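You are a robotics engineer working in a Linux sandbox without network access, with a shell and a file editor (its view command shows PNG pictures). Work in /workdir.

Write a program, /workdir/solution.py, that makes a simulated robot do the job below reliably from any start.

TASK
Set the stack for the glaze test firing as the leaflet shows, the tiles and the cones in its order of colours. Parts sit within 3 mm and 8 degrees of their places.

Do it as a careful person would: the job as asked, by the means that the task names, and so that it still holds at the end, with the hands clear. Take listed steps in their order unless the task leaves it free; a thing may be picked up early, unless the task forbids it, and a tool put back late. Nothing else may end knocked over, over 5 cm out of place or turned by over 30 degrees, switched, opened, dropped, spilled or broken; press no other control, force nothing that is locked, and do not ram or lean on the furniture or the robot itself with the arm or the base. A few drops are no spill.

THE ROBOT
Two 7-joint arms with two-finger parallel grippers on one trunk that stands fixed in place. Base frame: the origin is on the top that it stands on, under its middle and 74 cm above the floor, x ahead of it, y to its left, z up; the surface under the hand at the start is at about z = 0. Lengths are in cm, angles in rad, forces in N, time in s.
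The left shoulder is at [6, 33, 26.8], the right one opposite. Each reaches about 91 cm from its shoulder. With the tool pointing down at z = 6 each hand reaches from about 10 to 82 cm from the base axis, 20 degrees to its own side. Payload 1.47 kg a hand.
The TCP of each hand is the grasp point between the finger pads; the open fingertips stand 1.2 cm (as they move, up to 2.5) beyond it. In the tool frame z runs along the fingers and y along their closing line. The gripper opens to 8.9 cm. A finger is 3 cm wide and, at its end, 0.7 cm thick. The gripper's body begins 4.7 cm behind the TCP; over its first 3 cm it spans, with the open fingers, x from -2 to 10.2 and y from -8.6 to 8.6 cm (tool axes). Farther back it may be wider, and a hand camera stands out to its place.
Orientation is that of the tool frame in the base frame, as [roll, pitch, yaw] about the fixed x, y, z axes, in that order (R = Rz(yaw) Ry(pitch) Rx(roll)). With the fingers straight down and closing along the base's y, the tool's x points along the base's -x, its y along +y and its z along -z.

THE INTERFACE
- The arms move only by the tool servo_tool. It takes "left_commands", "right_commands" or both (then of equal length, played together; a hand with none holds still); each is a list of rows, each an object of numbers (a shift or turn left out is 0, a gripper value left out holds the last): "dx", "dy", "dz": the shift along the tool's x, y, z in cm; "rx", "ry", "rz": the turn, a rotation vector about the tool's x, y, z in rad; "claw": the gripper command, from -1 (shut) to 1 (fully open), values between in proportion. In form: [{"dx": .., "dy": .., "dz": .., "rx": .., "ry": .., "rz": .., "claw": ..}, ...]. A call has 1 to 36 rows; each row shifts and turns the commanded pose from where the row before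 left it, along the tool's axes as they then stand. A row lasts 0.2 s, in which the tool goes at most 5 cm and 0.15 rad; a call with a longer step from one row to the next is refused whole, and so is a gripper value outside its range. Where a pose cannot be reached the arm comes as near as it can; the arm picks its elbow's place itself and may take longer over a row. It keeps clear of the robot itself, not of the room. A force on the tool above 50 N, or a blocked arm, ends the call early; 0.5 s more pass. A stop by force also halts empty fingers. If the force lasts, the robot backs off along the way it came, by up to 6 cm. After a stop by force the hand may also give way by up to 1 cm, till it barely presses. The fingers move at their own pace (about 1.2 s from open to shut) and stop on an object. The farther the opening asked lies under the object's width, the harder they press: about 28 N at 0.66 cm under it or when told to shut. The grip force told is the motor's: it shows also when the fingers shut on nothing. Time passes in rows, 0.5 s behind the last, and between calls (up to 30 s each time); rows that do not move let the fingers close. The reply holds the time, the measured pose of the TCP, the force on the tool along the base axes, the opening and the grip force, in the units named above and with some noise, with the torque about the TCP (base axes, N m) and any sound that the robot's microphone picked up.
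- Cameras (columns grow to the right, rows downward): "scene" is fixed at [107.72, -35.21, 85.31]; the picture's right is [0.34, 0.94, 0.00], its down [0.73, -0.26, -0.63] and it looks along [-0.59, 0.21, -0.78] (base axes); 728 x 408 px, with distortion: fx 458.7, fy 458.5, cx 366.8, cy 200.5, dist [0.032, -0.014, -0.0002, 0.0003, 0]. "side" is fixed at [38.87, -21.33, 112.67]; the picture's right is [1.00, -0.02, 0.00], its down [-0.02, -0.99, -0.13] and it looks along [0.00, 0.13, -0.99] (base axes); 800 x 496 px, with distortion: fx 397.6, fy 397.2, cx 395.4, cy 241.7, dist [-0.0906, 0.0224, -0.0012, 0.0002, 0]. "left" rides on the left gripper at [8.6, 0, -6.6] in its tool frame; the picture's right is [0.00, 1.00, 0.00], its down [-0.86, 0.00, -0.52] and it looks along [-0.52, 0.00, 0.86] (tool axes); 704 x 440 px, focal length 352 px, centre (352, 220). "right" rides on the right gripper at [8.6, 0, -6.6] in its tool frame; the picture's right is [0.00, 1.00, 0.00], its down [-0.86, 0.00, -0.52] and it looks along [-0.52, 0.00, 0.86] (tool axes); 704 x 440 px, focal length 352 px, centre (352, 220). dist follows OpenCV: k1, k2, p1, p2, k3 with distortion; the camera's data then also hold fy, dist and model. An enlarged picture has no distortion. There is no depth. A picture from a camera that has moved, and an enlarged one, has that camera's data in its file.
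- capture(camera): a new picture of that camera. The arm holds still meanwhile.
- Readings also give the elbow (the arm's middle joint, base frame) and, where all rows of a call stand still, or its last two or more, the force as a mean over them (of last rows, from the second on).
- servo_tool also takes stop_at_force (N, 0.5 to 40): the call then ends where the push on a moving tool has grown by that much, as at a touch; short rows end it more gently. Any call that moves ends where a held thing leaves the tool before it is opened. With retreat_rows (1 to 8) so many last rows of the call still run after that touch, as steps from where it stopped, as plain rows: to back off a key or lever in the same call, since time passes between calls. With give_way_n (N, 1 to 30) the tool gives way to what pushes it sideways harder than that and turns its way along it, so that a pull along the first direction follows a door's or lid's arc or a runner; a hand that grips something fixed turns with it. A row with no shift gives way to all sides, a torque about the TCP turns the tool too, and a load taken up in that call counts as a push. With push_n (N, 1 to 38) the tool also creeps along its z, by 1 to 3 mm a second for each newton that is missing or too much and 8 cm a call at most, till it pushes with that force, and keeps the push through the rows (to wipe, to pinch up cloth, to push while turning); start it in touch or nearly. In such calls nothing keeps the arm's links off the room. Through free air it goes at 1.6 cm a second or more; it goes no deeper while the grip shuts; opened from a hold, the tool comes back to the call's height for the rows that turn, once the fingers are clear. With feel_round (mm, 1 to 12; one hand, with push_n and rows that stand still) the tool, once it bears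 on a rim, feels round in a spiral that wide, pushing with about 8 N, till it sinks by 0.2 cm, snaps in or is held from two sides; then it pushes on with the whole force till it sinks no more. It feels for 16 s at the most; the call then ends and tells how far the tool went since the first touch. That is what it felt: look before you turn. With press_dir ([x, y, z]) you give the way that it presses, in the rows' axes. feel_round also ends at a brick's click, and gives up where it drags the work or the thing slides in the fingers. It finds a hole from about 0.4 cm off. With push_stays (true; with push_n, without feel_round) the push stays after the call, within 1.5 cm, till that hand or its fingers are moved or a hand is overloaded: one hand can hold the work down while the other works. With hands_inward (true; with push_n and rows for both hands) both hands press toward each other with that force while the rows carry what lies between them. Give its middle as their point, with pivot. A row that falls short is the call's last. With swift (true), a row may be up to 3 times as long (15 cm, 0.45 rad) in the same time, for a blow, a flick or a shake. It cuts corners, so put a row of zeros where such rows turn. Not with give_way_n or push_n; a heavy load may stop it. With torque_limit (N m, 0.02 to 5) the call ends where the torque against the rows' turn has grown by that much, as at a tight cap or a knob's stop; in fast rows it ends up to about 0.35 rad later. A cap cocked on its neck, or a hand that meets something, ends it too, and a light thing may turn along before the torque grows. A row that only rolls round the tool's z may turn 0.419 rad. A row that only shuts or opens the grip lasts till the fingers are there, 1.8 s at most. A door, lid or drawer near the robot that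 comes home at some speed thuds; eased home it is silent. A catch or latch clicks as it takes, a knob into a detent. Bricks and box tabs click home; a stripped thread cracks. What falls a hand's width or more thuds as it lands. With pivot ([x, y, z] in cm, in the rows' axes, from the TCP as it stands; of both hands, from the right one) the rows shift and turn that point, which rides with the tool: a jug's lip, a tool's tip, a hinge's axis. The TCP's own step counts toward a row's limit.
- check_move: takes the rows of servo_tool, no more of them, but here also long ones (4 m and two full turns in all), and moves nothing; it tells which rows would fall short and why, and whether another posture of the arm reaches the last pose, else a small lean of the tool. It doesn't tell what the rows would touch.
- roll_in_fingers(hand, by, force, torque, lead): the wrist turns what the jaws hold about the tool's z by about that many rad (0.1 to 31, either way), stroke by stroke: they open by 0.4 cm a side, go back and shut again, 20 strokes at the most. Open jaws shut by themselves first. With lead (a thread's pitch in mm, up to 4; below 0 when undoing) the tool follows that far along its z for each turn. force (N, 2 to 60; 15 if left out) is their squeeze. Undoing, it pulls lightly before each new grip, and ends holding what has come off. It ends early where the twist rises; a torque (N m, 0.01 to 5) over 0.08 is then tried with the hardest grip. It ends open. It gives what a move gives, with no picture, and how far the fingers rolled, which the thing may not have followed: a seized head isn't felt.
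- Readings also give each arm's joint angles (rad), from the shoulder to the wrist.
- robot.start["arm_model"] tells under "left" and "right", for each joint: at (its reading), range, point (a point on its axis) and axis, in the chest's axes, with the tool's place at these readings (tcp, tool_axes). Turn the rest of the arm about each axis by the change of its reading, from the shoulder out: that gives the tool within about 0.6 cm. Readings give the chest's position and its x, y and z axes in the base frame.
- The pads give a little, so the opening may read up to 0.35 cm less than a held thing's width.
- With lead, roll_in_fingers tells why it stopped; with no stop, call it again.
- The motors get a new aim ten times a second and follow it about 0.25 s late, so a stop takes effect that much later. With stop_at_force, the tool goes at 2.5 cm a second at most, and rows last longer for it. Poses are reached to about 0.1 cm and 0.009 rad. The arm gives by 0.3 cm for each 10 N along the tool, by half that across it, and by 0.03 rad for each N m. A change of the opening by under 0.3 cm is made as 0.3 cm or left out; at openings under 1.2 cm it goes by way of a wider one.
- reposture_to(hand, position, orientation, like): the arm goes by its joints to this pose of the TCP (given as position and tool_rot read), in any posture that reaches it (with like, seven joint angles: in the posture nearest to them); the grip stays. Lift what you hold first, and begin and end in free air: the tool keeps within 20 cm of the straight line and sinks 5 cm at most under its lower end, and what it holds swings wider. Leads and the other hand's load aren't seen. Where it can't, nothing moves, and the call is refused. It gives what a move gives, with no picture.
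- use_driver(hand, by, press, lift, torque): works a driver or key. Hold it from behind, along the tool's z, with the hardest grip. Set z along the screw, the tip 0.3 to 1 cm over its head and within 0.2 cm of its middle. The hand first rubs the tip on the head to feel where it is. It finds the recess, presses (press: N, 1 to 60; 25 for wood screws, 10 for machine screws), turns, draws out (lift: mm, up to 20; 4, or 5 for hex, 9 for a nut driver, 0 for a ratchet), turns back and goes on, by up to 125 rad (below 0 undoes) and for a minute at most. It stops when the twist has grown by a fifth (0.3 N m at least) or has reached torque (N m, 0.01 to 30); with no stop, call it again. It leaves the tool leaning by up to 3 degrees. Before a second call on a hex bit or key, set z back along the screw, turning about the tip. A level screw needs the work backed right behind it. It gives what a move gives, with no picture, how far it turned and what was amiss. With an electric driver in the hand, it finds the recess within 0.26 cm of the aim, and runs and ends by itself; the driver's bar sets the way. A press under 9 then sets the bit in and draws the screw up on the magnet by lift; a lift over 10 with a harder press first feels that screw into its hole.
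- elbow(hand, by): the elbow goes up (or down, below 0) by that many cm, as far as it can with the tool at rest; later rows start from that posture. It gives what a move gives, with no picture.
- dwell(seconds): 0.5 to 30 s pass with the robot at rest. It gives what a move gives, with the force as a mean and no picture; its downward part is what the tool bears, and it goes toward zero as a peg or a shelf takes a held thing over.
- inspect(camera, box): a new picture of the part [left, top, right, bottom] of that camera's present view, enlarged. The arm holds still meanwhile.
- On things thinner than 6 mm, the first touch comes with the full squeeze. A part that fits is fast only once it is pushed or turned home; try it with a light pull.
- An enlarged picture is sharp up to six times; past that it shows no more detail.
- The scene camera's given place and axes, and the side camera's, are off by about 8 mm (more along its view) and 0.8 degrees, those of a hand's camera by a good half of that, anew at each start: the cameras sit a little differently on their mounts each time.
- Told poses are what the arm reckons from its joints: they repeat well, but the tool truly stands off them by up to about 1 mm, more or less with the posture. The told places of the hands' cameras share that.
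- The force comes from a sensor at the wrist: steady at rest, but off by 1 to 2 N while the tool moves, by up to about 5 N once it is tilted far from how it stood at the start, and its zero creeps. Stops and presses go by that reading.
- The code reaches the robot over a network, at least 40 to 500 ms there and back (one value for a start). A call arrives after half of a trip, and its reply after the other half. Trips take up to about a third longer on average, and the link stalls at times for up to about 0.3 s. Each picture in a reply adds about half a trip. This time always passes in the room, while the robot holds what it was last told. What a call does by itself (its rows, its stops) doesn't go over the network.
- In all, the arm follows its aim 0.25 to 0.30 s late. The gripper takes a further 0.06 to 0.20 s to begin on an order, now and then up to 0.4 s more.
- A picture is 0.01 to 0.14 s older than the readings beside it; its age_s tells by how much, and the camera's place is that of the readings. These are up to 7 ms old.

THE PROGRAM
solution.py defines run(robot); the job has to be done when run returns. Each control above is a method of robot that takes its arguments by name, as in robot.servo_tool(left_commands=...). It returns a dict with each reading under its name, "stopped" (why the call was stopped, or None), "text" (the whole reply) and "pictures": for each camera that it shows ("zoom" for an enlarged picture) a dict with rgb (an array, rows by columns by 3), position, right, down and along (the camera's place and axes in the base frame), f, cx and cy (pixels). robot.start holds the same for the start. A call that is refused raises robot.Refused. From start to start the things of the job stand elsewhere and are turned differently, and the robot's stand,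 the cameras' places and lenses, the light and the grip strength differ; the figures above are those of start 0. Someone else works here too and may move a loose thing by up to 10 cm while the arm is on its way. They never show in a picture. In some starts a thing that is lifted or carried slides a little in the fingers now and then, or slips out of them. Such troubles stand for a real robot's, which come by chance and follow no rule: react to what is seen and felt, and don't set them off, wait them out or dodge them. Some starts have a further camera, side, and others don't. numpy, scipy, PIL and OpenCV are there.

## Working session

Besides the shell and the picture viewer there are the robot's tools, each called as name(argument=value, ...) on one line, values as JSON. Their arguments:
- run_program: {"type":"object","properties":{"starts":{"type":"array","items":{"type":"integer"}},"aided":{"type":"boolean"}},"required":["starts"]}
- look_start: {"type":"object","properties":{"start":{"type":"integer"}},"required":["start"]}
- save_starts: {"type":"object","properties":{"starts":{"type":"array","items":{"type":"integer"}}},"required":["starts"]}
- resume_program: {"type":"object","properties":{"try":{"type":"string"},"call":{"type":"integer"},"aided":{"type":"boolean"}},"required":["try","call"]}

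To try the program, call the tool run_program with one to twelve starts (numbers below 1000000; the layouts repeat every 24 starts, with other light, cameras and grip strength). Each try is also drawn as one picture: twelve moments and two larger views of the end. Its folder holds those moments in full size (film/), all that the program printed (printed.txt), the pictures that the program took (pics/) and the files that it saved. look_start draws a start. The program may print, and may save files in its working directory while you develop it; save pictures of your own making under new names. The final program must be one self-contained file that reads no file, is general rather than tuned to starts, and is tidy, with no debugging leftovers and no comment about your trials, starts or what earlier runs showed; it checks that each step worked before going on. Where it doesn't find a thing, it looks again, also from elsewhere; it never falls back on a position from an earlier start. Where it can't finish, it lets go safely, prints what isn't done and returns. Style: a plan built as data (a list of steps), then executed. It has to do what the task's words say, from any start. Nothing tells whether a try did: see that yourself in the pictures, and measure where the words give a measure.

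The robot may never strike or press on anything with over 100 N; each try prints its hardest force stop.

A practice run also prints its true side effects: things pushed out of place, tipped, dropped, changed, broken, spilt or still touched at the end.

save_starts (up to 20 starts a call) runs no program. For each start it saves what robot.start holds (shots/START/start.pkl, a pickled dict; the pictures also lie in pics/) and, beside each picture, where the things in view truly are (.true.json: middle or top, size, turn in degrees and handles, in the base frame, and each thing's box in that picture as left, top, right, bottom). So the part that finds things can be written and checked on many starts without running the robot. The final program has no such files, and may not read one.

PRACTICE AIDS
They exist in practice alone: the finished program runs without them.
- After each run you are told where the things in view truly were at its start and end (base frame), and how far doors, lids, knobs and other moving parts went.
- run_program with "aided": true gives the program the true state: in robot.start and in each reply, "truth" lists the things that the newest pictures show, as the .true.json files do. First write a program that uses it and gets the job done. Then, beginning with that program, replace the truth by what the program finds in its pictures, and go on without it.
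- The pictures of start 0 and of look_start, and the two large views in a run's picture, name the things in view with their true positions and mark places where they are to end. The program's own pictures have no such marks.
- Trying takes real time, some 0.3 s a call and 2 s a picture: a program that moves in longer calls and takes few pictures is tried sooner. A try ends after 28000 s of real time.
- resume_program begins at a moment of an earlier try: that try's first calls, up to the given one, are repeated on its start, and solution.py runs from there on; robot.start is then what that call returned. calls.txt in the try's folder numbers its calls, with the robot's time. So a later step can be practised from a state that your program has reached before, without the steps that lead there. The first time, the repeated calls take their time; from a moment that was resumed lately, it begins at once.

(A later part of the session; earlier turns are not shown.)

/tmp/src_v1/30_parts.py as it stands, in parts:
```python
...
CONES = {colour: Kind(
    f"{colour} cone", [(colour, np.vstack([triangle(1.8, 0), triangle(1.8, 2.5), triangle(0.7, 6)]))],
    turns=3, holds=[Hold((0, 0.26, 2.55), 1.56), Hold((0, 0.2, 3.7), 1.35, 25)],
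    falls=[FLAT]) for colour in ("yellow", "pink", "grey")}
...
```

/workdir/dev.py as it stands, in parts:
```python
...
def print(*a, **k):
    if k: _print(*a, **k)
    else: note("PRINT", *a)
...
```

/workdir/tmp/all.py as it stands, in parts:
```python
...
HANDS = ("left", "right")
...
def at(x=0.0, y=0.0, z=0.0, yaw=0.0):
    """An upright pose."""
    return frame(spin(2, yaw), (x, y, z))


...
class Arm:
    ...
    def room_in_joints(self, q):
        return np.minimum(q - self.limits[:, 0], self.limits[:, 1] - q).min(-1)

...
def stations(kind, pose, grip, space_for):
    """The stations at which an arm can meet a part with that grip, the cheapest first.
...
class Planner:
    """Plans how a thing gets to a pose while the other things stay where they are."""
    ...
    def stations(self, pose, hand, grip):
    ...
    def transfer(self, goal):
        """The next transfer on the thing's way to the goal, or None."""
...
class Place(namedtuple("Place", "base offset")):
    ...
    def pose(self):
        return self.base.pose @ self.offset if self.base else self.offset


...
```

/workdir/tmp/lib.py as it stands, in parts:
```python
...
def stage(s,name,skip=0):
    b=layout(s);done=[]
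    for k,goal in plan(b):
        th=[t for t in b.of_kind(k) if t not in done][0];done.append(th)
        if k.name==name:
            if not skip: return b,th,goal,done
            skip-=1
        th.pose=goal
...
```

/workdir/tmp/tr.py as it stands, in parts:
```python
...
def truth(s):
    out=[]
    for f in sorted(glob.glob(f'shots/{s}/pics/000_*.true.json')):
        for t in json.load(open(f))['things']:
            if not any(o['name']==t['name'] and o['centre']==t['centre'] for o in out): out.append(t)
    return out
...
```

```bash
cd /workdir/tmp && export OMP_NUM_THREADS=1 && cat > t120.py <<'EOF'
from lib import *
b,th,goal,done=stage(21,'grey cone')
print(th.pose[:3,3],np.degrees(np.arctan2(th.pose[1,0],th.pose[0,0])))
print([ (t['name'],t['centre'],t['yaw']) for t in truth(21) if 'grey' in t['name']])
print(CONES['grey'].holds)
P0=th.pose.copy()
for dx,dy,dyaw in [(0,0,0),(.2,0,0),(.4,0,0),(.6,0,0),(1,0,0),(2,0,0),(-.3,0,0),(0,0,.05),(0,0,-.05),(0,0,.1),(0,0,-.1),(0,0,.2),(0,0,-.2),(0,0,.4),(0,0,-.4),(0,0,.7),(0,0,1.0)]:
    th.pose=at(dx,dy)@P0@at(yaw=dyaw)
    p=Planner(b,th)
    out=[]
    for g in p.grips:
        for h in HANDS:
            s=p.stations(th.pose,h,g)
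            if s: out.append((h[0],round(g.cost),g.askew,len(s),round(s[0].cost),b.rig.arms[h].room_in_joints(s[0].posture).round(2)))
    t=time.time(); tr=p.transfer(goal)
    print(dx,dy,dyaw,out,None if not tr else (tr.leg.hand,round(tr.leg.station.cost),tr.goal[:3,3].round(1)),round(time.time()-t,1),flush=True)
EOF
python t120.py; grep -n "CONES\b\|def cone\|holds\|Hold" ../src/30_parts.py
```

```text
[82.578  4.76   0.   ] 103.16941730745229
[]
[Hold(point=(0, 0.26, 2.55), width=1.56, cost=0), Hold(point=(0, 0.2, 3.7), width=1.35, cost=25)]
0 0 0 [('l', 3, 0, 7, 8, 0.45), ('l', 3, 0, 4, 14, 0.18), ('r', 6, 0, 6, 19, 0.32), ('r', 9, 0, 3, 25, 0.25), ('l', 28, 0, 7, 32, 0.47), ('l', 28, 0, 4, 38, 0.18), ('r', 31, 0, 10, 43, 0.33), ('l', 31, 0, 2, 46, 0.5), ('r', 34, 0, 4, 45, 0.39), ('l', 69, -0.35, 11, 76, 0.56), ('r', 69, -0.35, 7, 83, 0.36), ('r', 69, 0.35, 15, 80, 0.43), ('l', 94, -0.35, 13, 97, 0.57), ('r', 94, -0.35, 7, 104, 0.37), ('r', 94, 0.35, 15, 101, 0.45), ('l', 94, -0.35, 8, 99, 0.47), ('l', 94, 0.35, 2, 100, 0.34), ('r', 94, 0.35, 8, 101, 0.55)] ('left', 8, array([41.2, -3.4, 10.8])) 0.2
0.2 0 0 [('l', 3, 0, 7, 8, 0.47), ('l', 3, 0, 2, 14, 0.18), ('r', 6, 0, 7, 18, 0.35), ('l', 6, 0, 2, 22, 0.45), ('l', 28, 0, 7, 32, 0.48), ('l', 28, 0, 2, 39, 0.18), ('r', 31, 0, 10, 43, 0.35), ('l', 31, 0, 3, 45, 0.14), ('r', 34, 0, 3, 46, 0.37), ('l', 69, -0.35, 10, 74, 0.58), ('r', 69, -0.35, 7, 82, 0.34), ('r', 69, 0.35, 11, 79, 0.4), ('l', 94, -0.35, 13, 97, 0.6), ('r', 94, -0.35, 7, 104, 0.35), ('r', 94, 0.35, 12, 100, 0.45), ('l', 94, -0.35, 8, 99, 0.46), ('l', 94, 0.35, 2, 100, 0.31), ('r', 94, 0.35, 6, 101, 0.53)] ('left', 8, array([41.2, -3.4, 10.8])) 0.1
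0.4 0 0 [('l', 3, 0, 8, 9, 0.48), ('l', 3, 0, 2, 14, 0.18), ('r', 6, 0, 10, 18, 0.38), ('l', 6, 0, 2, 21, 0.46), ('r', 9, 0, 1, 36, 0.13), ('l', 28, 0, 8, 33, 0.49), ('l', 28, 0, 2, 39, 0.18), ('r', 31, 0, 13, 42, 0.39), ('l', 31, 0, 3, 45, 0.16), ('r', 34, 0, 2, 47, 0.34), ('l', 69, -0.35, 10, 72, 0.61), ('r', 69, -0.35, 7, 81, 0.32), ('r', 69, 0.35, 13, 81, 0.33), ('l', 94, -0.35, 12, 97, 0.63), ('r', 94, -0.35, 8, 104, 0.34), ('r', 94, 0.35, 12, 100, 0.41), ('l', 94, -0.35, 8, 99, 0.45), ('l', 94, 0.35, 2, 101, 0.47), ('r', 94, 0.35, 6, 101, 0.5)] ('left', 9, array([41.2, -3.4, 10.8])) 0.2
0.6 0 0 [('l', 3, 0, 8, 9, 0.49), ('l', 3, 0, 1, 15, 0.18), ('r', 6, 0, 11, 17, 0.43), ('l', 6, 0, 3, 21, 0.49), ('r', 9, 0, 1, 33, 0.18), ('l', 28, 0, 8, 33, 0.51), ('l', 28, 0, 2, 39, 0.18), ('r', 31, 0, 15, 42, 0.43), ('l', 31, 0, 3, 44, 0.49), ('r', 34, 0, 3, 47, 0.31), ('l', 69, -0.35, 10, 73, 0.65), ('r', 69, -0.35, 6, 81, 0.31), ('r', 69, 0.35, 7, 84, 0.3), ('l', 94, -0.35, 12, 97, 0.68), ('r', 94, -0.35, 7, 105, 0.37), ('r', 94, 0.35, 13, 103, 0.34), ('l', 94, -0.35, 6, 99, 0.44), ('l', 94, 0.35, 2, 100, 0.45), ('r', 94, 0.35, 7, 100, 0.47)] ('left', 9, array([41.2, -3.4, 10.8])) 0.1
1 0 0 [('l', 3, 0, 6, 10, 0.52), ('l', 3, 0, 2, 16, 0.18), ('r', 6, 0, 8, 20, 0.38), ('l', 6, 0, 3, 20, 0.44), ('r', 9, 0, 1, 26, 0.23), ('l', 28, 0, 7, 34, 0.54), ('l', 28, 0, 2, 40, 0.18), ('r', 31, 0, 8, 43, 0.37), ('l', 31, 0, 4, 43, 0.43), ('r', 34, 0, 3, 50, 0.19), ('l', 69, -0.35, 7, 73, 0.51), ('r', 69, -0.35, 6, 82, 0.27), ('l', 94, -0.35, 9, 97, 0.52), ('r', 94, -0.35, 7, 105, 0.35), ('l', 94, -0.35, 6, 99, 0.42), ('l', 94, 0.35, 1, 99, 0.41), ('r', 94, 0.35, 8, 100, 0.37)] ('left', 10, array([41.2, -3.4, 10.8])) 0.1
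2 0 0 [('l', 3, 0, 4, 14, 0.37), ('l', 6, 0, 1, 22, 0.18), ('r', 9, 0, 3, 24, 0.41), ('l', 28, 0, 5, 38, 0.4), ('l', 31, 0, 2, 45, 0.2), ('r', 34, 0, 2, 47, 0.42), ('l', 69, -0.35, 6, 74, 0.51), ('r', 69, -0.35, 4, 84, 0.29), ('l', 69, -0.35, 2, 77, 0.37), ('l', 69, 0.35, 1, 77, 0.31), ('r', 69, 0.35, 3, 78, 0.46), ('l', 94, -0.35, 7, 98, 0.51), ('r', 94, -0.35, 5, 107, 0.32), ('l', 94, -0.35, 4, 100, 0.34), ('l', 94, 0.35, 2, 102, 0.21), ('r', 94, 0.35, 4, 102, 0.5)] ('left', 14, array([41.2, -3.4, 10.8])) 0.3
-0.3 0 0 [('l', 3, 0, 8, 7, 0.44), ('l', 3, 0, 3, 13, 0.27), ('r', 6, 0, 11, 17, 0.43), ('r', 9, 0, 1, 33, 0.18), ('l', 28, 0, 8, 32, 0.45), ('l', 28, 0, 4, 38, 0.27), ('r', 31, 0, 12, 40, 0.45), ('l', 31, 0, 2, 47, 0.48), ('r', 34, 0, 5, 45, 0.42), ('r', 69, 0.35, 13, 77, 0.47), ('l', 94, -0.35, 13, 97, 0.54), ('r', 94, -0.35, 8, 104, 0.33), ('r', 94, 0.35, 16, 100, 0.49), ('l', 94, -0.35, 8, 100, 0.49), ('l', 94, 0.35, 1, 99, 0.37), ('r', 94, 0.35, 10, 100, 0.41)] ('left', 7, array([41.2, -3.4, 10.8])) 0.2
0 0 0.05 [('l', 3, 0, 7, 8, 0.45), ('l', 3, 0, 3, 15, 0.27), ('r', 6, 0, 12, 16, 0.42), ('l', 28, 0, 7, 32, 0.47), ('l', 28, 0, 3, 40, 0.27), ('r', 31, 0, 14, 40, 0.43), ('l', 31, 0, 4, 46, 0.15), ('r', 34, 0, 4, 45, 0.47), ('r', 34, 0, 7, 48, 0.31), ('l', 69, -0.35, 10, 73, 0.65), ('r', 69, -0.35, 6, 83, 0.23), ('r', 69, 0.35, 9, 84, 0.3), ('l', 94, -0.35, 12, 97, 0.67), ('r', 94, -0.35, 6, 106, 0.31), ('l', 94, 0.35, 5, 101, 0.63), ('r', 94, 0.35, 13, 102, 0.35), ('l', 94, -0.35, 8, 100, 0.41), ('l', 94, 0.35, 3, 100, 0.31), ('r', 94, 0.35, 8, 101, 0.48)] ('left', 8, array([41.2, -3.4, 10.8])) 0.2
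0 0 -0.05 [('l', 3, 0, 7, 8, 0.46), ('l', 3, 0, 3, 12, 0.27), ('r', 6, 0, 10, 17, 0.4), ('l', 6, 0, 2, 22, 0.45), ('r', 9, 0, 2, 31, 0.15), ('l', 28, 0, 7, 32, 0.48), ('l', 28, 0, 2, 36, 0.27), ('r', 31, 0, 10, 42, 0.38), ('l', 31, 0, 2, 45, 0.52), ('r', 34, 0, 5, 47, 0.3), ('l', 34, 0, 2, 51, 0.14), ('r', 69, 0.35, 12, 78, 0.42), ('l', 94, -0.35, 15, 97, 0.46), ('r', 94, -0.35, 9, 103, 0.35), ('r', 94, 0.35, 15, 99, 0.42), ('l', 94, -0.35, 6, 98, 0.43), ('l', 94, 0.35, 2, 101, 0.32), ('r', 94, 0.35, 5, 101, 0.62)] ('left', 8, array([41.2, -3.4, 10.8])) 0.2
0 0 0.1 [('l', 3, 0, 7, 8, 0.45), ('l', 3, 0, 3, 13, 0.37), ('l', 6, 0, 2, 23, 0.3), ('r', 6, 0, 10, 16, 0.41), ('l', 6, 0, 2, 22, 0.18), ('l', 6, 0, 1, 24, 0.34), ('r', 9, 0, 4, 21, 0.36), ('l', 28, 0, 7, 32, 0.47), ('l', 28, 0, 3, 37, 0.37), ('l', 31, 0, 2, 47, 0.32), ('r', 31, 0, 10, 40, 0.41), ('l', 31, 0, 5, 45, 0.21), ('l', 31, 0, 2, 48, 0.36), ('r', 34, 0, 4, 45, 0.32), ('r', 34, 0, 12, 43, 0.44), ('l', 69, -0.35, 5, 74, 0.58), ('r', 69, -0.35, 5, 84, 0.14), ('l', 69, 0.35, 6, 76, 0.64), ('l', 94, -0.35, 9, 99, 0.61), ('r', 94, -0.35, 5, 107, 0.23), ('l', 94, 0.35, 6, 100, 0.61), ('l', 94, -0.35, 8, 101, 0.41), ('l', 94, 0.35, 2, 99, 0.59), ('r', 94, 0.35, 8, 100, 0.4)] ('left', 8, array([41.2, -3.4, 10.8])) 0.1
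0 0 -0.1 [('l', 3, 0, 8, 8, 0.48), ('l', 3, 0, 4, 10, 0.37), ('r', 6, 0, 6, 19, 0.32), ('l', 6, 0, 2, 20, 0.52), ('r', 6, 0, 5, 19, 0.38), ('r', 9, 0, 2, 31, 0.17), ('l', 28, 0, 8, 32, 0.49), ('l', 28, 0, 4, 34, 0.37), ('r', 31, 0, 6, 44, 0.3), ('l', 31, 0, 2, 44, 0.56), ('r', 31, 0, 7, 42, 0.39), ('r', 34, 0, 4, 50, 0.21), ('l', 34, 0, 5, 49, 0.23), ('r', 69, 0.35, 8, 80, 0.58), ('l', 94, -0.35, 17, 98, 0.35), ('r', 94, -0.35, 10, 102, 0.39), ('r', 94, 0.35, 9, 102, 0.61), ('l', 94, -0.35, 9, 98, 0.48), ('l', 94, 0.35, 2, 102, 0.3), ('r', 94, 0.35, 7, 102, 0.65)] ('left', 8, array([41.2, -3.4, 10.8])) 0.1
0 0 0.2 [('l', 3, 0, 8, 8, 0.47), ('l', 3, 0, 5, 10, 0.37), ('l', 6, 0, 3, 18, 0.51), ('r', 6, 0, 8, 17, 0.35), ('l', 6, 0, 4, 20, 0.22), ('l', 6, 0, 5, 15, 0.56), ('r', 9, 0, 4, 21, 0.63), ('l', 28, 0, 8, 32, 0.49), ('l', 28, 0, 5, 35, 0.37), ('l', 31, 0, 4, 42, 0.59), ('r', 31, 0, 14, 40, 0.4), ('l', 31, 0, 3, 45, 0.14), ('l', 31, 0, 5, 40, 0.57), ('r', 34, 0, 6, 45, 0.59), ('l', 34, 0, 2, 46, 0.26), ('r', 34, 0, 10, 43, 0.6), ('r', 69, -0.35, 3, 88, 0.18), ('l', 94, -0.35, 1, 110, 0.24), ('r', 94, -0.35, 6, 111, 0.22), ('l', 94, 0.35, 9, 98, 0.53), ('l', 94, -0.35, 6, 105, 0.31), ('l', 94, 0.35, 7, 97, 0.38), ('r', 94, 0.35, 8, 102, 0.42)] ('left', 8, array([41.2, -3.4, 10.8])) 0.1
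0 0 -0.2 [('l', 3, 0, 7, 8, 0.53), ('l', 3, 0, 4, 8, 0.46), ('r', 6, 0, 4, 20, 0.23), ('l', 6, 0, 4, 18, 0.57), ('r', 6, 0, 6, 19, 0.27), ('l', 9, 0, 5, 16, 0.42), ('r', 9, 0, 4, 27, 0.2), ('l', 28, 0, 7, 33, 0.54), ('l', 28, 0, 5, 32, 0.46), ('r', 31, 0, 4, 45, 0.23), ('l', 31, 0, 5, 41, 0.56), ('r', 31, 0, 8, 44, 0.27), ('l', 34, 0, 5, 41, 0.47), ('r', 34, 0, 4, 51, 0.14), ('l', 34, 0, 7, 44, 0.39), ('r', 69, 0.35, 4, 80, 0.38), ('l', 69, -0.35, 6, 76, 0.58), ('l', 94, -0.35, 3, 99, 0.59), ('r', 94, -0.35, 9, 101, 0.43), ('r', 94, 0.35, 6, 104, 0.61), ('l', 94, -0.35, 7, 99, 0.56), ('l', 94, 0.35, 2, 106, 0.15), ('r', 94, 0.35, 13, 101, 0.44)] ('left', 8, array([41.2, -3.4, 10.8])) 0.2
0 0 0.4 [('l', 3, 0, 3, 15, 0.37), ('l', 3, 0, 7, 9, 0.56), ('l', 3, 0, 6, 8, 0.46), ('l', 3, 0, 5, 15, 0.34), ('l', 6, 0, 6, 11, 0.61), ('l', 6, 0, 18, 14, 0.41), ('r', 6, 0, 19, 15, 0.41), ('l', 6, 0, 6, 13, 0.47), ('r', 9, 0, 9, 24, 0.3), ('l', 28, 0, 3, 39, 0.37), ('l', 28, 0, 7, 33, 0.57), ('l', 28, 0, 6, 33, 0.46), ('l', 28, 0, 5, 39, 0.34), ('l', 31, 0, 5, 39, 0.45), ('l', 31, 0, 19, 40, 0.3), ('r', 31, 0, 21, 39, 0.42), ('l', 31, 0, 6, 38, 0.51), ('l', 34, 0, 5, 43, 0.63), ('r', 34, 0, 13, 44, 0.35), ('l', 34, 0, 3, 42, 0.31), ('r', 34, 0, 8, 42, 0.48), ('l', 69, 0.35, 11, 76, 0.63), ('r', 69, 0.35, 6, 85, 0.24), ('r', 94, -0.35, 4, 104, 0.47), ('l', 94, 0.35, 8, 100, 0.4), ('r', 94, -0.35, 7, 107, 0.31), ('l', 94, 0.35, 13, 97, 0.66), ('r', 94, 0.35, 6, 105, 0.31)] ('left', 9, array([41.2, -3.4, 10.8])) 0.2
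0 0 -0.4 [('l', 3, 0, 6, 10, 0.56), ('l', 3, 0, 6, 9, 0.58), ('l', 6, 0, 11, 11, 0.48), ('r', 6, 0, 8, 16, 0.36), ('l', 6, 0, 6, 13, 0.33), ('l', 6, 0, 5, 17, 0.24), ('l', 28, 0, 7, 34, 0.57), ('l', 28, 0, 6, 34, 0.59), ('l', 31, 0, 12, 36, 0.49), ('r', 31, 0, 8, 41, 0.37), ('l', 31, 0, 7, 36, 0.39), ('l', 31, 0, 7, 41, 0.67), ('l', 34, 0, 15, 38, 0.46), ('r', 34, 0, 9, 44, 0.35), ('l', 34, 0, 6, 40, 0.43), ('r', 69, 0.35, 2, 90, 0.15), ('r', 69, -0.35, 10, 80, 0.36), ('l', 94, -0.35, 2, 101, 0.31), ('r', 94, -0.35, 8, 100, 0.42), ('r', 94, 0.35, 5, 106, 0.3), ('r', 94, -0.35, 12, 101, 0.37), ('l', 94, 0.35, 2, 110, 0.14)] ('left', 10, array([41.2, -3.4, 10.8])) 0.1
0 0 0.7 [('l', 3, 0, 7, 9, 0.57), ('l', 3, 0, 6, 8, 0.61), ('l', 6, 0, 5, 16, 0.65), ('l', 6, 0, 10, 11, 0.56), ('r', 6, 0, 7, 17, 0.48), ('l', 28, 0, 7, 33, 0.59), ('l', 28, 0, 6, 33, 0.62), ('l', 31, 0, 7, 39, 0.65), ('l', 31, 0, 10, 36, 0.58), ('r', 31, 0, 7, 42, 0.34), ('l', 34, 0, 8, 41, 0.47), ('l', 34, 0, 13, 38, 0.54), ('r', 34, 0, 7, 45, 0.37), ('r', 69, -0.35, 15, 80, 0.43), ('r', 69, 0.35, 1, 91, 0.19), ('r', 94, -0.35, 15, 101, 0.45), ('l', 94, -0.35, 2, 100, 0.34), ('r', 94, -0.35, 8, 101, 0.55), ('r', 94, 0.35, 5, 104, 0.4)] ('left', 38, array([41.2, -3.4, 10.8])) 0.8
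0 0 1.0 [('l', 3, 0, 9, 8, 0.47), ('l', 3, 0, 2, 12, 0.27), ('l', 6, 0, 2, 21, 0.52), ('r', 6, 0, 7, 18, 0.35), ('r', 6, 0, 3, 22, 0.28), ('r', 9, 0, 1, 31, 0.2), ('l', 28, 0, 9, 32, 0.48), ('l', 28, 0, 2, 37, 0.27), ('l', 31, 0, 3, 44, 0.53), ('r', 31, 0, 10, 42, 0.36), ('r', 31, 0, 4, 44, 0.29), ('r', 34, 0, 4, 47, 0.31), ('r', 69, 0.35, 10, 79, 0.37), ('l', 94, -0.35, 6, 99, 0.43), ('l', 94, 0.35, 3, 101, 0.31), ('r', 94, 0.35, 9, 100, 0.42), ('l', 94, -0.35, 15, 97, 0.43), ('r', 94, -0.35, 9, 103, 0.35), ('r', 94, 0.35, 15, 101, 0.38)] ('left', 8, array([ 58., -28.,   0.])) 3.0
28:Hold = namedtuple("Hold", "point width cost", defaults=[0])
39:    def __init__(self, name, pieces, marks=(), turns=2, holds=(), stands=at(), falls=(), count=1,
41:        self.name, self.turns, self.holds = name, turns, holds
115:    holds=[Hold((x, 0, 1.45), 3.4, abs(x)) for x in (0, -2.5, 2.5, -5, 5)])
118:    holds=[Hold((0, 0, 3.9), 0.8)], stands=at(z=0.6),
122:    holds=[Hold((0, 0, 3.5), 3.0)], falls=[FLAT], count=3)
125:    holds=[Hold((0, 0, 1.6), 3.0), Hold((0, 0, 2.2), 3.0, 4)], falls=[FLAT], count=3)
129:    holds=[Hold((x, 0, 1.35), 3.6, abs(x)) for x in (0, -2, 2, -4, 4)])
130:CONES = {colour: Kind(
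132:    turns=3, holds=[Hold((0, 0.26, 2.55), 1.56), Hold((0, 0.2, 3.7), 1.35, 25)],
136:    [(None, ring(2.28, 5.5))], turns=0, holds=[Hold((0, 0, 3.2), 5.4)], falls=[(0, 1.547)])
138:SINKS = {EXTENSION: 0.85, **dict.fromkeys(TILES.values(), 1.4), **dict.fromkeys(CONES.values(), 1.1)}
149:DRAWN_CONES = [(16.4, 23.3), (17.4, 23.45), (18.45, 23.6)]
```

```bash
cd /workdir && cat src/70_bench.py
```

```text
# ------------------------------------------------------------------- what is on the table

LEAFLET_HEIGHT, PART_HEIGHT = 27.0, 7.0
LOOSE_KINDS = [TOP_SHELF, SETTER, PLAQUE, CUP, *TILES.values(), PROP, EXTENSION, *CONES.values()]


class Bench:
    """What is known of the table and its things, and the arms' moves among them."""

    def __init__(self, rig):
        self.rig, self.table, self.things = rig, None, []
        self.floor = LEAFLET_HEIGHT         # the hands stay above all that is not found yet
        self.shunned = []                   # hands and tool poses with which there was trouble
        self.random = np.random.default_rng(0)
        self.first_views = {name: rig.view(name, rig.robot.start["pictures"][name])
                            for name in rig.cameras}
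        self.views = list(self.first_views.values())

    def of_kind(self, kind):
        return [thing for thing in self.things if thing.kind is kind]

    def others(self, *things):
        return [thing for thing in self.things if thing not in things]

    def riders(self, thing):
        """All that has been set on a thing, and on that in turn."""
        direct = [other for other in self.things if other.place and other.place.base is thing]
        return direct + [rider for other in direct for rider in self.riders(other)]

    def shift(self, thing, change):
        """Notes a change in the pose of a thing and of all that stands on it."""
        for moved in (thing, *self.riders(thing)):
            moved.pose = change @ moved.pose

    def shun(self, leg):
        """Makes the station at the end of a leg a last resort."""
        self.shunned.append((leg.hand, leg.station.empty[0]))

    def space(self, hand, width, load, things, alone=False):
        """An arm's space among these things; if it is alone, the other arm will make way."""
        other = self.rig.arms[other_hand(hand)]
        solids = [*MAST, BEHIND, *other.column, *solids_of(things)]
        solids += wall_solids(self.table.edge) if self.table else []
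        spheres = other.spheres(self.rig.posture(other_hand(hand))[None])[0][0], other.radii + 1.5
        if alone:
            spheres = other.shoulder[None], np.array([16.0])
        return Space(self.rig.arms[hand], solids, spheres, width, load, self.floor)

    def space_now(self, hand):
        things = self.things + self.rig.carried([other_hand(hand)])
        return self.space(hand, self.rig.width(hand), self.rig.loads[hand], things)

    def need_room(self, hand, postures):
        """Makes sure that an arm's links would have room in these postures."""
        if self.space(hand, 0, None, self.things).arm_room(np.array(postures)).min() < -1:
            raise Trouble(f"the {hand} arm would have no room")

    def travel(self, hand, route):
        """Takes an arm to the last posture of a route, by other clear moves where these are not.

        If the robot keeps refusing to swing the arm, and it has ample room, the tool is led along.
        """
        self.need_room(hand, route[-1:])
        direct = True
        for attempt in range(5):
            space, path = self.space_now(hand), np.array([self.rig.posture(hand), *route])
            if attempt or not space.passable(path[:-1], path[1:]).all():
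                route = space.route(path[0], path[-1], self.random, direct)
            if route is None:
                raise Trouble(f"no clear way for the {hand} arm")
            for n, posture in enumerate(route):
                now = self.rig.posture(hand)
                if n and not space.passable(now[None], posture[None])[0]:
                    break
                led = attempt > 2 and space.arm_room(np.linspace(now, posture, 12)).min() > 3
                try:
                    stopped = (self.rig.slew if led else self.rig.swing)(hand, posture)
                except Trouble:
                    direct = False
                    break
                if stopped:
                    raise Trouble(f"the {hand} arm was stopped: {stopped}")
            else:
                return
        raise Trouble(f"the {hand} arm does not get there")

    def make_way(self, hand, points):
        """Moves an arm well clear of the points, unless it is so already."""
        route = self.space_now(hand).retreat(self.rig.posture(hand), points, self.random)
        if route:
            note("  make way", hand, len(route))  #D
            self.travel(hand, route)

    def clear_for(self, hand, station, route=()):
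        """Has the other arm make way for an arm that will take a route and work at a station."""
        arm, load = self.rig.arms[hand], self.rig.loads[hand]
        stops = [station.loaded_posture, station.posture, station.empty_posture]
        path = [self.rig.posture(hand), *route, *stops]
        centres, tools = arm.spheres(np.vstack(np.linspace(path[:-1], path[1:], 8)))
        points = [centres.reshape(-1, 3)]
        if load:
            points.append(apply(tools @ load.pose, load.kind.corners[:8]).reshape(-1, 3))
        self.make_way(other_hand(hand), np.vstack(points))
        self.need_room(hand, stops)

    def go(self, leg):
        """Takes a hand along a leg, to the outer end of its station."""
        hand, station = leg.hand, leg.station
        self.clear_for(hand, station, leg.route)
        self.travel(hand, leg.route)
        tools = np.array([station.loaded[-1], station.empty[0], station.empty[-1]])
        now = np.tile(self.rig.posture(hand), (len(tools), 1))
        self.need_room(hand, self.rig.arms[hand].follow(now, tools, 8))

    def viewpoints(self, hand, points, needs, distances, yaw, wider):
        """Postures for a look at the points, with how much of their needs each would meet.

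        wider (0 to 1) also lets in nearer, farther and flatter looks.
        """
        arm, space, draw = self.rig.arms[hand], self.space_now(hand), self.random.uniform
        count = 70
        yaws = draw(-np.pi, np.pi, count) if yaw is None else yaw + draw(-0.4, 0.4, count)
        axes = pointing(yaws, draw(-0.6, 0.3 + 0.7 * wider, count), draw(-0.3, 0.3, count))
        eyes = frame(axes) @ HAND_CAMERA
        aims = points[self.random.choice(len(points), count, p=needs / needs.sum())]
        middle = np.average(points, 0, needs)
        aims = middle + (aims - middle) * draw(0, 1, (count, 1)) * (np.ptp(points) > 0)
        far = draw(distances[0] - 4 * wider, distances[1] + 12 * wider, (count, 1))
        eyes[:, :3, 3] = aims - far * (eyes[:, :3, :3] @ (0, -0.15, 1))
        tools = eyes @ inverse(HAND_CAMERA)
        tools = tools[space.hand_room(tools) > TRAVEL_ROOM + 0.5]
        index, q = arm.postures(tools, 16)
        index, q = index[easy(arm, q)], q[easy(arm, q)]
        good = space.arm_room(q) > 3 if len(q) else []
        index, q = index[good], q[good]
        times = travel_time(q, self.rig.posture(hand))
        things = Screens(solids_of(self.things))
        for n in np.unique(index):
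            best = np.where(index == n, times, np.inf).argmin()
            view = copy.copy(self.first_views[hand])
            view.told, view.screens = tools[n] @ HAND_CAMERA, self.rig.screens(hand, q[best])
            met = shown(view, points, things) @ needs
            if met:
                yield met / (1 + 0.04 * times[best]), hand, q[best]

    def look_over(self, points, needs, distances, hands=HANDS, yaw=None):
        """Goes to where a hand camera shows the points best; returns its view, or None."""
        options = []
        for wider in (0, 0.5, 1, 1):
            options += [option for hand in hands if not self.rig.loads[hand] and len(options) < 8
                        for option in self.viewpoints(hand, points, needs, distances, yaw, wider)]
        for _, hand, posture in sorted(options, key=lambda option: -option[0])[:8]:
            route = self.space_now(hand).route(self.rig.posture(hand), posture, self.random)
            if route:
                try:
                    self.travel(hand, route)
                    return self.rig.view(hand)
                except Trouble as trouble:
                    print(f"Choosing another viewpoint: {trouble}.")
        return None

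    def look_at(self, things, distances, hands=HANDS, yaw=None):
        points = np.vstack([apply(thing.pose, thing.kind.corners) + (0, 0, 0.3) for thing in things])
        points = points[::len(points) // 200 + 1]
        return self.look_over(points, np.ones(len(points)), distances, hands, yaw)

    def measure_table(self):
        """Balances the cameras and measures the table from all views so far."""
        for camera in self.rig.cameras.values():
            camera.balance([view for view in self.views if view.camera is camera])
        views = [view for view in self.views if view.camera.table is not None]
        self.table = measure_table(views) or self.table
        return self.table

    def hand_views(self):
        return [view for view in self.views if view.camera is not self.rig.cameras["scene"]
                and view.camera.table is not None]

    def find_wall(self):
        """Finds the wall in the first pictures; if need be the wrists turn to look around."""
        for hand in HANDS:
            tool = self.rig.tool(hand)
            if tool[2, 3] < self.floor + 5:
                self.rig.glide(hand, [at(z=self.floor + 5 - tool[2, 3]) @ tool], 3)
        turns = {hand: -1.5 * np.sign(self.rig.posture(hand)[6]) for hand in HANDS}
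        for hand in HANDS * 3:
            if self.measure_table():
                return
            self.rig.swing(hand, self.rig.posture(hand) + np.eye(7)[6] * turns[hand])
            self.views.append(self.rig.view(hand))
        raise Trouble("the table's back edge is not seen")

    def cover(self, views, times, distances, most, area=None):
        """Adds views until an area, or all of the table within reach, is seen so many times."""
        left = np.inf
        for _ in range(most):
            points = (self.table.area(3) if area is None else area).reshape(-1, 3) + (0, 0, 2)
            reach = np.min([length(points - arm.shoulder) for arm in self.rig.arms.values()], 0)
            weights = (reach < 105) / (1 + (length(points - (40, 0, 0)) / 60) ** 6)
            things = Screens(solids_of(self.of_kind(LEAFLET)))
            count = sum((shown(view, points, things) for view in views), np.zeros(len(points)))
            needs = weights * (count < times) * 0.4 ** count / weights.sum()
            note("cover", len(views), round(needs.sum(), 3))  #D
            if needs.sum() < 0.04 or 0.2 > needs.sum() > left - 0.015:
                break
            left = needs.sum()
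            view = self.look_over(points, needs, distances)
            if view:
                views.append(view)
                self.views.append(view)
            if not self.things:
                self.measure_table()
        return views

    def add(self, kind):
        """Finds as many things of a kind as are still missing. Returns whether all are there."""
        missing = kind.count - len(self.of_kind(kind))
        stand, turns = kind.stands, None
        if kind is LEAFLET:
            stand, turns = at(yaw=yaw_of(self.table.edge) - np.pi / 2), [-0.14, 0, 0.14]
        if missing:
            area = self.table.area(0.5 if kind.radius < 10 else 1.5)
            found = find(kind, [stand], self.hand_views(), self.things, area, missing, turns)
            note("add", kind.name, [(*t.pose[:3, 3].round(2), round(np.degrees(yaw_of(t.pose)), 1), round(t.score, 2)) for t in found])  #D
            self.things += found
        return len(self.of_kind(kind)) == kind.count

    def add_all(self, kinds):
        """Finds the things, with further views from elsewhere for as long as some are missing."""
        for _ in range(4):
            missing = [kind.name for kind in kinds if not self.add(kind)]
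            if not missing:
                return
            self.cover([], 1, (30, 45), 6)
        raise Trouble(f"not found: {', '.join(missing)}")

    def sought(self, thing, views, reach):
        """The thing as the views show it within reach of where it was, standing or lying; or None."""
        area = self.table.area(0.5, thing.middle, reach)
        bases = [base for base in self.things if base.kind in (BOTTOM_SHELF, TOP_SHELF, RACK)
                 and length((base.middle - thing.middle)[:2]) < reach + base.kind.radius]
        matches = find(thing.kind, [at(*-thing.middle[:2]) @ thing.pose] * bool(thing.place)
                       + resting_poses(thing.kind), views, self.things, area, 3)
        for base in bases:
            stands = at(z=base.pose[2, 3] + base.kind.height) @ np.array(resting_poses(thing.kind))
            matches += [match for match in find(thing.kind, stands, views, self.things, area)
                        if base.solids[0].distance(np.array([(*match.middle[:2], base.middle[2])])) < 0]
        results = []
        for match in matches:
            leaning = Thing(thing.kind, match.pose)
            free = freedom((1, 1, 1, 0.3, 0.3, 0.3), frame(position=thing.kind.middle))
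            share = fit_one(leaning, views, self.things, free, (0.8, 0.6, 0.4, 0.3, 0.15, 0.15)).share
            results += [(share - 0.12, leaning), (settle(match, views, self.things).share, match)]
        note("  sought", [(*t.middle.round(1), t.pose[2, 2].round(1), round(s, 2)) for s, t in results])  #D
        share, found = max(results, key=lambda result: result[0], default=(0, None))
        return found if share > 0.45 else None

    def relocate(self, thing):
        """Looks for a thing that is not where it was, first round that place and then farther."""
        moved = [thing, *self.riders(thing)]
        self.things, self.floor, views = self.others(*moved), PART_HEIGHT, []
        try:
            for reach in (13, 13, 30, np.inf):
                area = self.table.area(2, thing.middle, reach)
                self.cover(views, 3 + len(views) * (reach < 20), (26, 38), 4, area)
                found = views and self.sought(thing, views, reach)
                if found:
                    break
            else:
                raise Trouble(f"the {thing.kind.name} is not found again")
        finally:
            self.things, self.floor = self.things + moved, 0.0
        pose = aligned(thing.kind, found.pose, thing.pose)
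        note("relocated", thing.kind.name, (pose - thing.pose)[:3, 3].round(1), pose[2, 2].round(1), off(found))  #D
        if not np.allclose(pose[2], thing.pose[2], atol=0.3):
            thing.place = None
        self.shift(thing, pose @ inverse(thing.pose))

    def calibrate(self):
        """Learns how each hand camera sits on its mount, from all round the marked shelf."""
        shelf, close = self.of_kind(BOTTOM_SHELF)[0], []
        for hand in HANDS:
            self.make_way(other_hand(hand), shelf.middle + grid(12, 1) + (0, 0, 35))
            for yaw in np.arange(4) * np.pi / 2:
                view = self.look_at([shelf], (22, 32), [hand], yaw)
                close += [view] if view else []
        self.views += close
        views = self.hand_views()
        freedoms = {shelf: on_table(shelf, 3, 0.3), **loose_mounts(views)}
        fit([shelf], views, self.things, freedoms, (3, 2, 1.2, 0.8, 0.5))
        freedoms.update({view: freedom(ARM_SPREAD) for view in views})
        support = fit([shelf], views, self.things, freedoms, (0.4, 0.3, 0.15, 0.15))[shelf]
        note("calibrated", len(close), support, [(c.pose[:3, 3].round(2), rotation_vector(c.pose[:3, :3]).round(4)) for c in self.rig.cameras.values()], shelf.pose[:2, 3], np.degrees(yaw_of(shelf.pose)))  #D
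        if support.share < 0.4:
            raise Trouble("the marked shelf is not seen clearly")
        for hand in HANDS:
            self.rig.cameras[hand].calibrated = True

    def add_furniture(self):
        """Adds what the parts sit on, and the empty stand for the cones."""
        tiles = [self.of_kind(kind)[0].pose for kind in TILES.values()]
        rack = Thing(RACK, at(*np.median(tiles, 0)[:2, 3], yaw=yaw_of(tiles[0])))
        settle(rack, self.hand_views(), self.things)
        rest = Thing(SHELF_REST, self.of_kind(TOP_SHELF)[0].pose @ inverse(TOP_SHELF.stands))
        self.things += [rack, rest]
        self.add(CONE_STAND)

    def read_order(self, kinds, places):
        """The order of colours in which the leaflet draws some parts at these places."""
        leaflet = self.of_kind(LEAFLET)[0]
        sheet = leaflet.pose @ SHEET_AXES
        points, views = apply(sheet, np.c_[places, (0, 0, 0)]), self.hand_views()
        for _ in range(6):
            order = drawn_order(kinds, points, sheet, views)
            if order:
                return order
            view = self.look_over(points - 0.4 * sheet[:3, 2], np.ones(3), (24, 42),
                                  yaw=yaw_of(leaflet.pose) + np.pi / 2)
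            views = [self.rig.enlarged(view, points[1])] if view else []
        raise Trouble("the leaflet is not legible")

    def survey(self):
        """Finds the wall, the leaflet and all parts, and calibrates the hand cameras."""
        self.find_wall()
        self.cover(self.hand_views(), 2, (42, 60), 9)
        self.add_all([LEAFLET, BOTTOM_SHELF])
        self.floor = PART_HEIGHT
        self.calibrate()
        settle(self.of_kind(LEAFLET)[0], self.hand_views(), self.things)
        self.add_all(LOOSE_KINDS)
        self.add_furniture()
        self.floor = 0.0


def drawn_order(kinds, points, sheet, views):
    """The order of the kinds whose colours best match the points on a sheet, if it is plain."""
    hues = {colour: np.mean(COLOURS[colour][1], 0)[:2] for colour in kinds}
    mean = np.mean(list(hues.values()), 0)
    around = grid(0.08, 1) @ sheet[:3, :3].T
    scores = dict.fromkeys(itertools.permutations(kinds), 0.0)
    for view in views:
        rays = points - view.eye[:3, 3]
        sharpness = (rays @ sheet[:3, 2] / length(rays) ** 2).min() * view.focal[0]
        if sharpness > 6 and view.sees((points[:, None] + 8 * around).reshape(-1, 3)).all():
            rgb = pick(view.rgb, view.project(points[:, None] + around)[0]).mean(1)
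            seen = tones(rgb / view.camera.table * 100)[:, :2]
            seen -= seen.mean(0)
            for order in scores:
                wanted = np.array([hues[colour] - mean for colour in order])
                scores[order] = max(scores[order], np.sum(seen * wanted)
                                    / (np.linalg.norm(wanted) * (np.linalg.norm(seen) + 0.02)))
    note("order", {"".join(c[0] for c in o): round(s, 2) for o, s in scores.items()})  #D
    second, best = sorted(scores, key=scores.get)[-2:]
    plain = scores[best] > max(0.8, scores[second] + 0.1)
    return [kinds[colour] for colour in best] if plain else None


def shown(view, points, things):
    """Which points a view shows from near and steeply enough."""
    eye = view.eye[:3, 3]
    far = length(points - eye)
    return view.sees(points, things) & (far < 75) & (eye[2] > 2 + 0.55 * far)
```

```bash
cd /workdir && cat src/60_rig.py; cat src/dev.py 2>/dev/null || cat dev.py; head -70 runs/034_start165/calls.txt | tr '\n' ';' | cut -c1-2500; cat runs/034_start165/pics/003_right.json
```

```text
# ----------------------------------------------------------------------- driving the arms

class Rig:
    """The arms and cameras, with their latest readings and what each hand holds."""

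    def __init__(self, robot):
        self.robot, self.readings, self.tools = robot, {}, {}
        self.read(robot.start)
        self.mounts = {hand: [] for hand in HANDS}      # the camera in the tool's axes, per picture
        self.arms = {hand: Arm(robot.start, hand) for hand in HANDS}
        self.cameras = {name: Camera() for name in ("scene", *HANDS)}
        self.aims = {hand: self.tool(hand) for hand in HANDS}
        self.loads = dict.fromkeys(HANDS)       # things with their poses in the tool's axes

    def call(self, control, **arguments):
        try:
            reply = getattr(self.robot, control)(**arguments)
        except self.robot.Refused as refusal:
            raise Trouble(f"the robot refused: {refusal}") from refusal
        self.read(reply)
        return reply

    def read(self, reply):
        self.readings.update(reply)
        for hand in HANDS if "left_position" in reply else ():
            turn = Rotation.from_euler("xyz", reply[f"{hand}_tool_rot"]).as_matrix()
            self.tools[hand] = frame(turn, reply[f"{hand}_position"])

    def tool(self, hand):
        return self.tools[hand]

    def posture(self, hand):
        return self.readings[f"{hand}_joint angles"] * self.arms[hand].sign

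    def width(self, hand):
        return float(np.clip(self.readings[f"{hand}_width"], 0, FULL_OPENING))

    def carried(self, hands=HANDS):
        """What these hands hold, in the base frame."""
        return [Thing(self.loads[hand].kind, self.tool(hand) @ self.loads[hand].pose)
                for hand in hands if self.loads[hand]]

    def screens(self, hand=None, posture=None, loaded=True):
        """The robot as it stands, or with one arm in another posture."""
        solids, centres, radii = MAST + solids_of(self.carried() if loaded else []), [], []
        for name, arm in self.arms.items():
            q = posture if name == hand else self.posture(name)
            tool = arm.tool(q) if name == hand else self.tool(name)
            gripper = finger_solids(round(self.width(name), 1)) + HAND_SOLIDS[:2]
            solids += arm.column + [solid.moved(tool) for solid in gripper]
            centres.append(arm.spheres(q[None])[0][0, arm.links < 7])
            radii.append(arm.radii[arm.links < 7])
        return Screens(solids, np.vstack(centres), np.concatenate(radii))

    def view(self, name, picture=None):
        """A camera's view. A hand's picture also tells just where the tool stood for it."""
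        picture = picture or self.call("capture", camera=name)["pictures"][name]
        view = View(picture, self.cameras[name], self.screens(), self.screens(loaded=False))
        if name in HANDS:
            self.mounts[name].append(inverse(self.tools[name]) @ view.told)
            mount = np.median(self.mounts[name], 0)
            mount = frame(Rotation.from_matrix(mount[:3, :3]).as_matrix(), mount[:3, 3])
            self.tools[name] = view.told @ inverse(mount)
        return view

    def enlarged(self, view, point):
        """A new view from where that one has just been taken, enlarged round a point."""
        name = next(name for name, camera in self.cameras.items() if camera is view.camera)
        size = np.array(view.rgb.shape[1::-1]) // 4
        corner = (view.project(point)[0].ravel() - size / 2).clip(0, 3 * size).astype(int)
        reply = self.call("inspect", camera=name, box=np.r_[corner, corner + size].tolist())
        return self.view(name, reply["pictures"]["zoom"])

    def jaws(self, hand, width):
        """Opens or shuts the jaws to a width; with 0 they grip."""
        self.call("servo_tool", **{f"{hand}_commands": [{"claw": 2 * width / FULL_OPENING - 1}]})

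    def on_aim(self, hand):
        distance, angle = gap(self.aims[hand], self.tool(hand))
        return distance < 0.15 and angle < 0.014

    def glide(self, hand, poses, pace, guard=None):
        """Moves the tool through the poses, pace cm a row. Returns why it stopped, or None.

        The rows go on from the last aim, unless the tool stands well off it.
        """
        rows, here = [], self.aims[hand] if self.on_aim(hand) else self.tool(hand)
        for pose in poses:
            distance, angle = gap(here, pose)
            count = max(1, int(np.ceil(max(distance / pace, angle / min(0.12, 0.06 * pace)))))
            path = [between(here, pose, n / count) for n in range(count + 1)]
            for a, b in itertools.pairwise(path):
                step = inverse(a) @ b
                values = (*step[:3, 3], *rotation_vector(step[:3, :3]))
                rows.append(dict(zip(("dx", "dy", "dz", "rx", "ry", "rz"), map(float, values))))
            here = pose
        options, self.aims[hand] = {"stop_at_force": guard} if guard else {}, here
        for n in range(0, len(rows), 36):
            reply = self.call("servo_tool", **{f"{hand}_commands": rows[n:n + 36]}, **options)
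            if reply["stopped"]:
                return reply["stopped"]
        return None

    def slew(self, hand, posture):
        """Leads the tool along the way of a swing, for when the robot refuses that."""
        postures = np.linspace(self.posture(hand), posture, 12)[1:]
        stopped = self.glide(hand, self.arms[hand].tool(postures), 0.5, 12)
        return stopped or ("it fell short" if gap(self.aims[hand], self.tool(hand))[0] > 1 else None)

    def swing(self, hand, posture):
        """Moves the arm by its joints. Returns why it stopped, or None."""
        arm = self.arms[hand]
        tool = self.aims[hand] = arm.tool(posture)
        return self.call("reposture_to", hand=hand, position=tool[:3, 3].tolist(),
                         orientation=Rotation.from_matrix(tool[:3, :3]).as_euler("xyz").tolist(),
                         like=(posture * arm.sign).tolist())["stopped"]




import pickle as _pickle, time as _time, traceback as _tb
_log = open("log.txt", "w", buffering=1)
_now = {"n": 0, "t": 0}
np.set_printoptions(precision=3, suppress=True, linewidth=200, legacy="1.25")
def note(*a): print(f"[{_now['n']} t{_now['t']:.0f} c{_time.process_time():.0f}]", *a, file=_log)
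_print = print
def print(*a, **k):
    if k: _print(*a, **k)
    else: note("PRINT", *a)
_NAMES = {'marked bottom shelf': BOTTOM_SHELF, 'spigot prop': PROP, 'prop extension': EXTENSION, 'slotted tile setter': SETTER, 'thin top shelf': TOP_SHELF, 'cone plaque': PLAQUE, 'trial cup': CUP}
_NAMES.update({f'{c} trial tile': k for c, k in TILES.items()}); _NAMES.update({f'{c} witness cone': k for c, k in CONES.items()})
def wrap(angle, period=2 * np.pi): return (angle + period / 2) % period - period / 2
def off(thing):
    """estimate minus truth"""
    T = [t for t in _now.get("truth") or [] if _NAMES.get(t["name"]) is thing.kind]
    if not T: return ""
    c = apply(thing.pose, thing.kind.corners); mid = thing.middle
    mids = [mid] if thing.kind.turns != 3 else [mid + (thing.pose @ at(yaw=a))[:3, 1] * 0.26 for a in (0, 2.094, 4.189)]
    t, m = min(((t, m) for t in T for m in mids), key=lambda p: length(p[1] - p[0]["centre"]))
    ya = np.degrees(wrap(yaw_of(thing.pose) - np.radians(t["yaw"]), 2 * np.pi / thing.kind.turns)) if thing.kind.turns else 0
    return f"ERR{(m - t['centre']).round(2)} {ya:.1f}"
def dump(bench, name="survey.pkl"):
    _pickle.dump(dict(things=[(t.kind.name, t.pose) for t in bench.things], table=bench.table and (bench.table.edge, bench.table.low, bench.table.high), cams={n: (c.pose, c.table) for n, c in bench.rig.cameras.items()}, views=[v.pose for v in bench.views]), open(name, "wb"))
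_run = run
def run(robot):
    rec = open("rec.pkl", "wb")
    def strip(r): return {k: ({n: {a: b for a, b in p.items() if a != "rgb"} for n, p in v.items()} if k == "pictures" else v) for k, v in r.items()}
    _pickle.dump(("start", {}, strip(robot.start)), rec)
    class Spy:
        Refused = robot.Refused; start = robot.start
        def __getattr__(self, name):
            def f(**k):
                try: r = getattr(robot, name)(**k)
                except robot.Refused as e:
                    _pickle.dump((name, k, str(e)), rec); rec.flush(); note("REFUSED", name, e); raise
                _now["n"] += 1; _now["t"] = r.get("t", _now["t"]); _now["truth"] = r.get("truth", _now.get("truth"))
                _pickle.dump((name, k, strip(r)), rec); rec.flush()
                if r.get("stopped") and "as much as was asked" not in r["stopped"]: note("STOPPED", name, r["stopped"])
                return r
            return f
    t = _time.time()
    try: _run(Spy())
    except Exception:
        note(_tb.format_exc()); _print(_tb.format_exc().splitlines()[-1])
    _print(f"sim {_now['t']:.0f} real {_time.time() - t:.0f} cpu {_time.process_time():.0f} calls {_now['n']}")


# ---- injected drops
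DROP = 0.0
_fault = {"rng": None, "done": set(), "armed": None}
def _drop(rig, hand, what):
    load = rig.loads[hand]
    note("INJECT", what, load.kind.name, (rig.tool(hand) @ load.pose)[:3, 3].round(1))
    rig.jaws(hand, min(rig.width(hand) + 1.6, FULL_OPENING)); rig.call("dwell", seconds=0.5); rig.jaws(hand, 0)
    raise Trouble("the held thing left the tool (injected)")
_pick = Handler.pick
def _pick2(self, thing, leg):
    if _fault["rng"] is None: _fault["rng"] = np.random.default_rng(int(abs(self.rig.robot.start["left_position"][0]) * 1e3) + SALT)
    rng = _fault["rng"]; first = thing not in _fault["done"]; _fault["done"].add(thing)
    if not first or rng.random() > DROP * WEIGHT.get(thing.kind.name.split()[-1], 1): return _pick(self, thing, leg)
    if rng.random() < TRAVEL:
        _pick(self, thing, leg); _fault["armed"] = rng.uniform(0.2, 1); return
    shift = self.grasp(thing, leg)
    if shift is None: return
    way = shift @ leg.station.loaded; high = rng.uniform(3, 8)
    path = [between(a, b, n / 5) for a, b in itertools.pairwise(way) for n in range(1, 6)]
    self.reach(leg.hand, [p for p in path if p[2, 3] < way[0][2, 3] + high] or path[:1], 0.8)
    _drop(self.rig, leg.hand, "lift")
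Handler.pick = _pick2
_travel = Bench.travel
def _travel2(self, hand, route):
    if _fault["armed"] and self.rig.loads[hand]:
        path = np.array([self.rig.posture(hand), *route]); x = _fault["armed"] * len(route); _fault["armed"] = None; n = min(int(x), len(route) - 1)
        _travel(self, hand, [*route[:n], path[n] + (x - n) * (path[n + 1] - path[n])])
        _drop(self.rig, hand, "travel")
    return _travel(self, hand, route)
Bench.travel = _travel2
_do = Job.do
def _do2(self, step):
    try: _do(self, step)
    except (Stuck, Trouble) as e:
        if not DROP or getattr(step, "kind", None) in (SETTER, PROP, EXTENSION, TOP_SHELF, PLAQUE): raise
        note("GIVEUP", step.name, e)
        for h in HANDS:
            if self.rig.loads[h]: raise
        if hasattr(step, "kind"): self.skip = getattr(self, "skip", []) + [step.name]
Job.do = _do2
_check = Job.check
Job.check = lambda self, c: _check(self, c._replace(steps=[s for s in c.steps if s.name not in getattr(self, "skip", [])]))
SALT, TRAVEL, WEIGHT = 0, 0.25, {"shelf": 0.7, "prop": 0.6, "extension": 0.5, "tile": 1.2, "cone": 1.2, "cup": 1.5}
1 1.6 s servo_tool;2 4.9 s reposture_to;3 5.2 s capture;4 10.8 s reposture_to;5 11.1 s capture;6 14.6 s reposture_to;7 16.7 s reposture_to;8 17.0 s capture;9 20.1 s reposture_to;10 21.6 s reposture_to;11 21.9 s capture;12 25.1 s reposture_to;13 27.6 s reposture_to;14 27.9 s capture;15 32.7 s reposture_to;16 33.0 s capture;17 36.4 s reposture_to;18 36.7 s capture;19 42.4 s reposture_to;20 42.7 s capture;21 52.9 s reposture_to;22 56.0 s reposture_to;23 58.0 s reposture_to;24 58.4 s capture;25 60.6 s reposture_to;26 60.9 s capture;27 63.5 s reposture_to;28 63.8 s capture;29 66.9 s reposture_to;30 67.3 s capture;31 70.3 s reposture_to;32 74.5 s reposture_to;33 74.8 s capture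;34 80.2 s reposture_to;35 80.4 s capture;36 82.7 s reposture_to;37 83.0 s capture;38 85.7 s reposture_to;39 86.0 s capture;40 108.8 s reposture_to;41 109.1 s capture;42 109.6 s inspect;43 117.0 s servo_tool;44 119.5 s reposture_to;45 119.8 s capture;46 122.2 s servo_tool;47 122.4 s capture;48 125.3 s servo_tool;49 127.0 s servo_tool;50 127.2 s capture;51 131.1 s servo_tool;52 134.7 s reposture_to;53 136.7 s reposture_to;54 137.0 s capture;55 141.7 s servo_tool;56 142.0 s capture;57 145.4 s servo_tool;58 146.5 s servo_tool;59 147.9 s servo_tool;60 151.0 s servo_tool;61 151.3 s capture;62 156.1 s servo_tool;63 164.6 s reposture_to;64 169.2 s reposture_to;65 172.0 s reposture_to;66 174.4 s reposture_to;67 176.5 s reposture_to;68 178.3 s reposture_to;69 178.5 s capture;70 180.9 s servo_tool;
{"position": [20.87, -4.74, 56.14], "right": [0.7254, 0.688, -0.0182], "down": [0.6868, -0.7254, -0.045], "along": [-0.0442, 0.0201, -0.9988], "f": 352.1, "cx": 352.0, "cy": 220.0, "age_s": 0.018}
```

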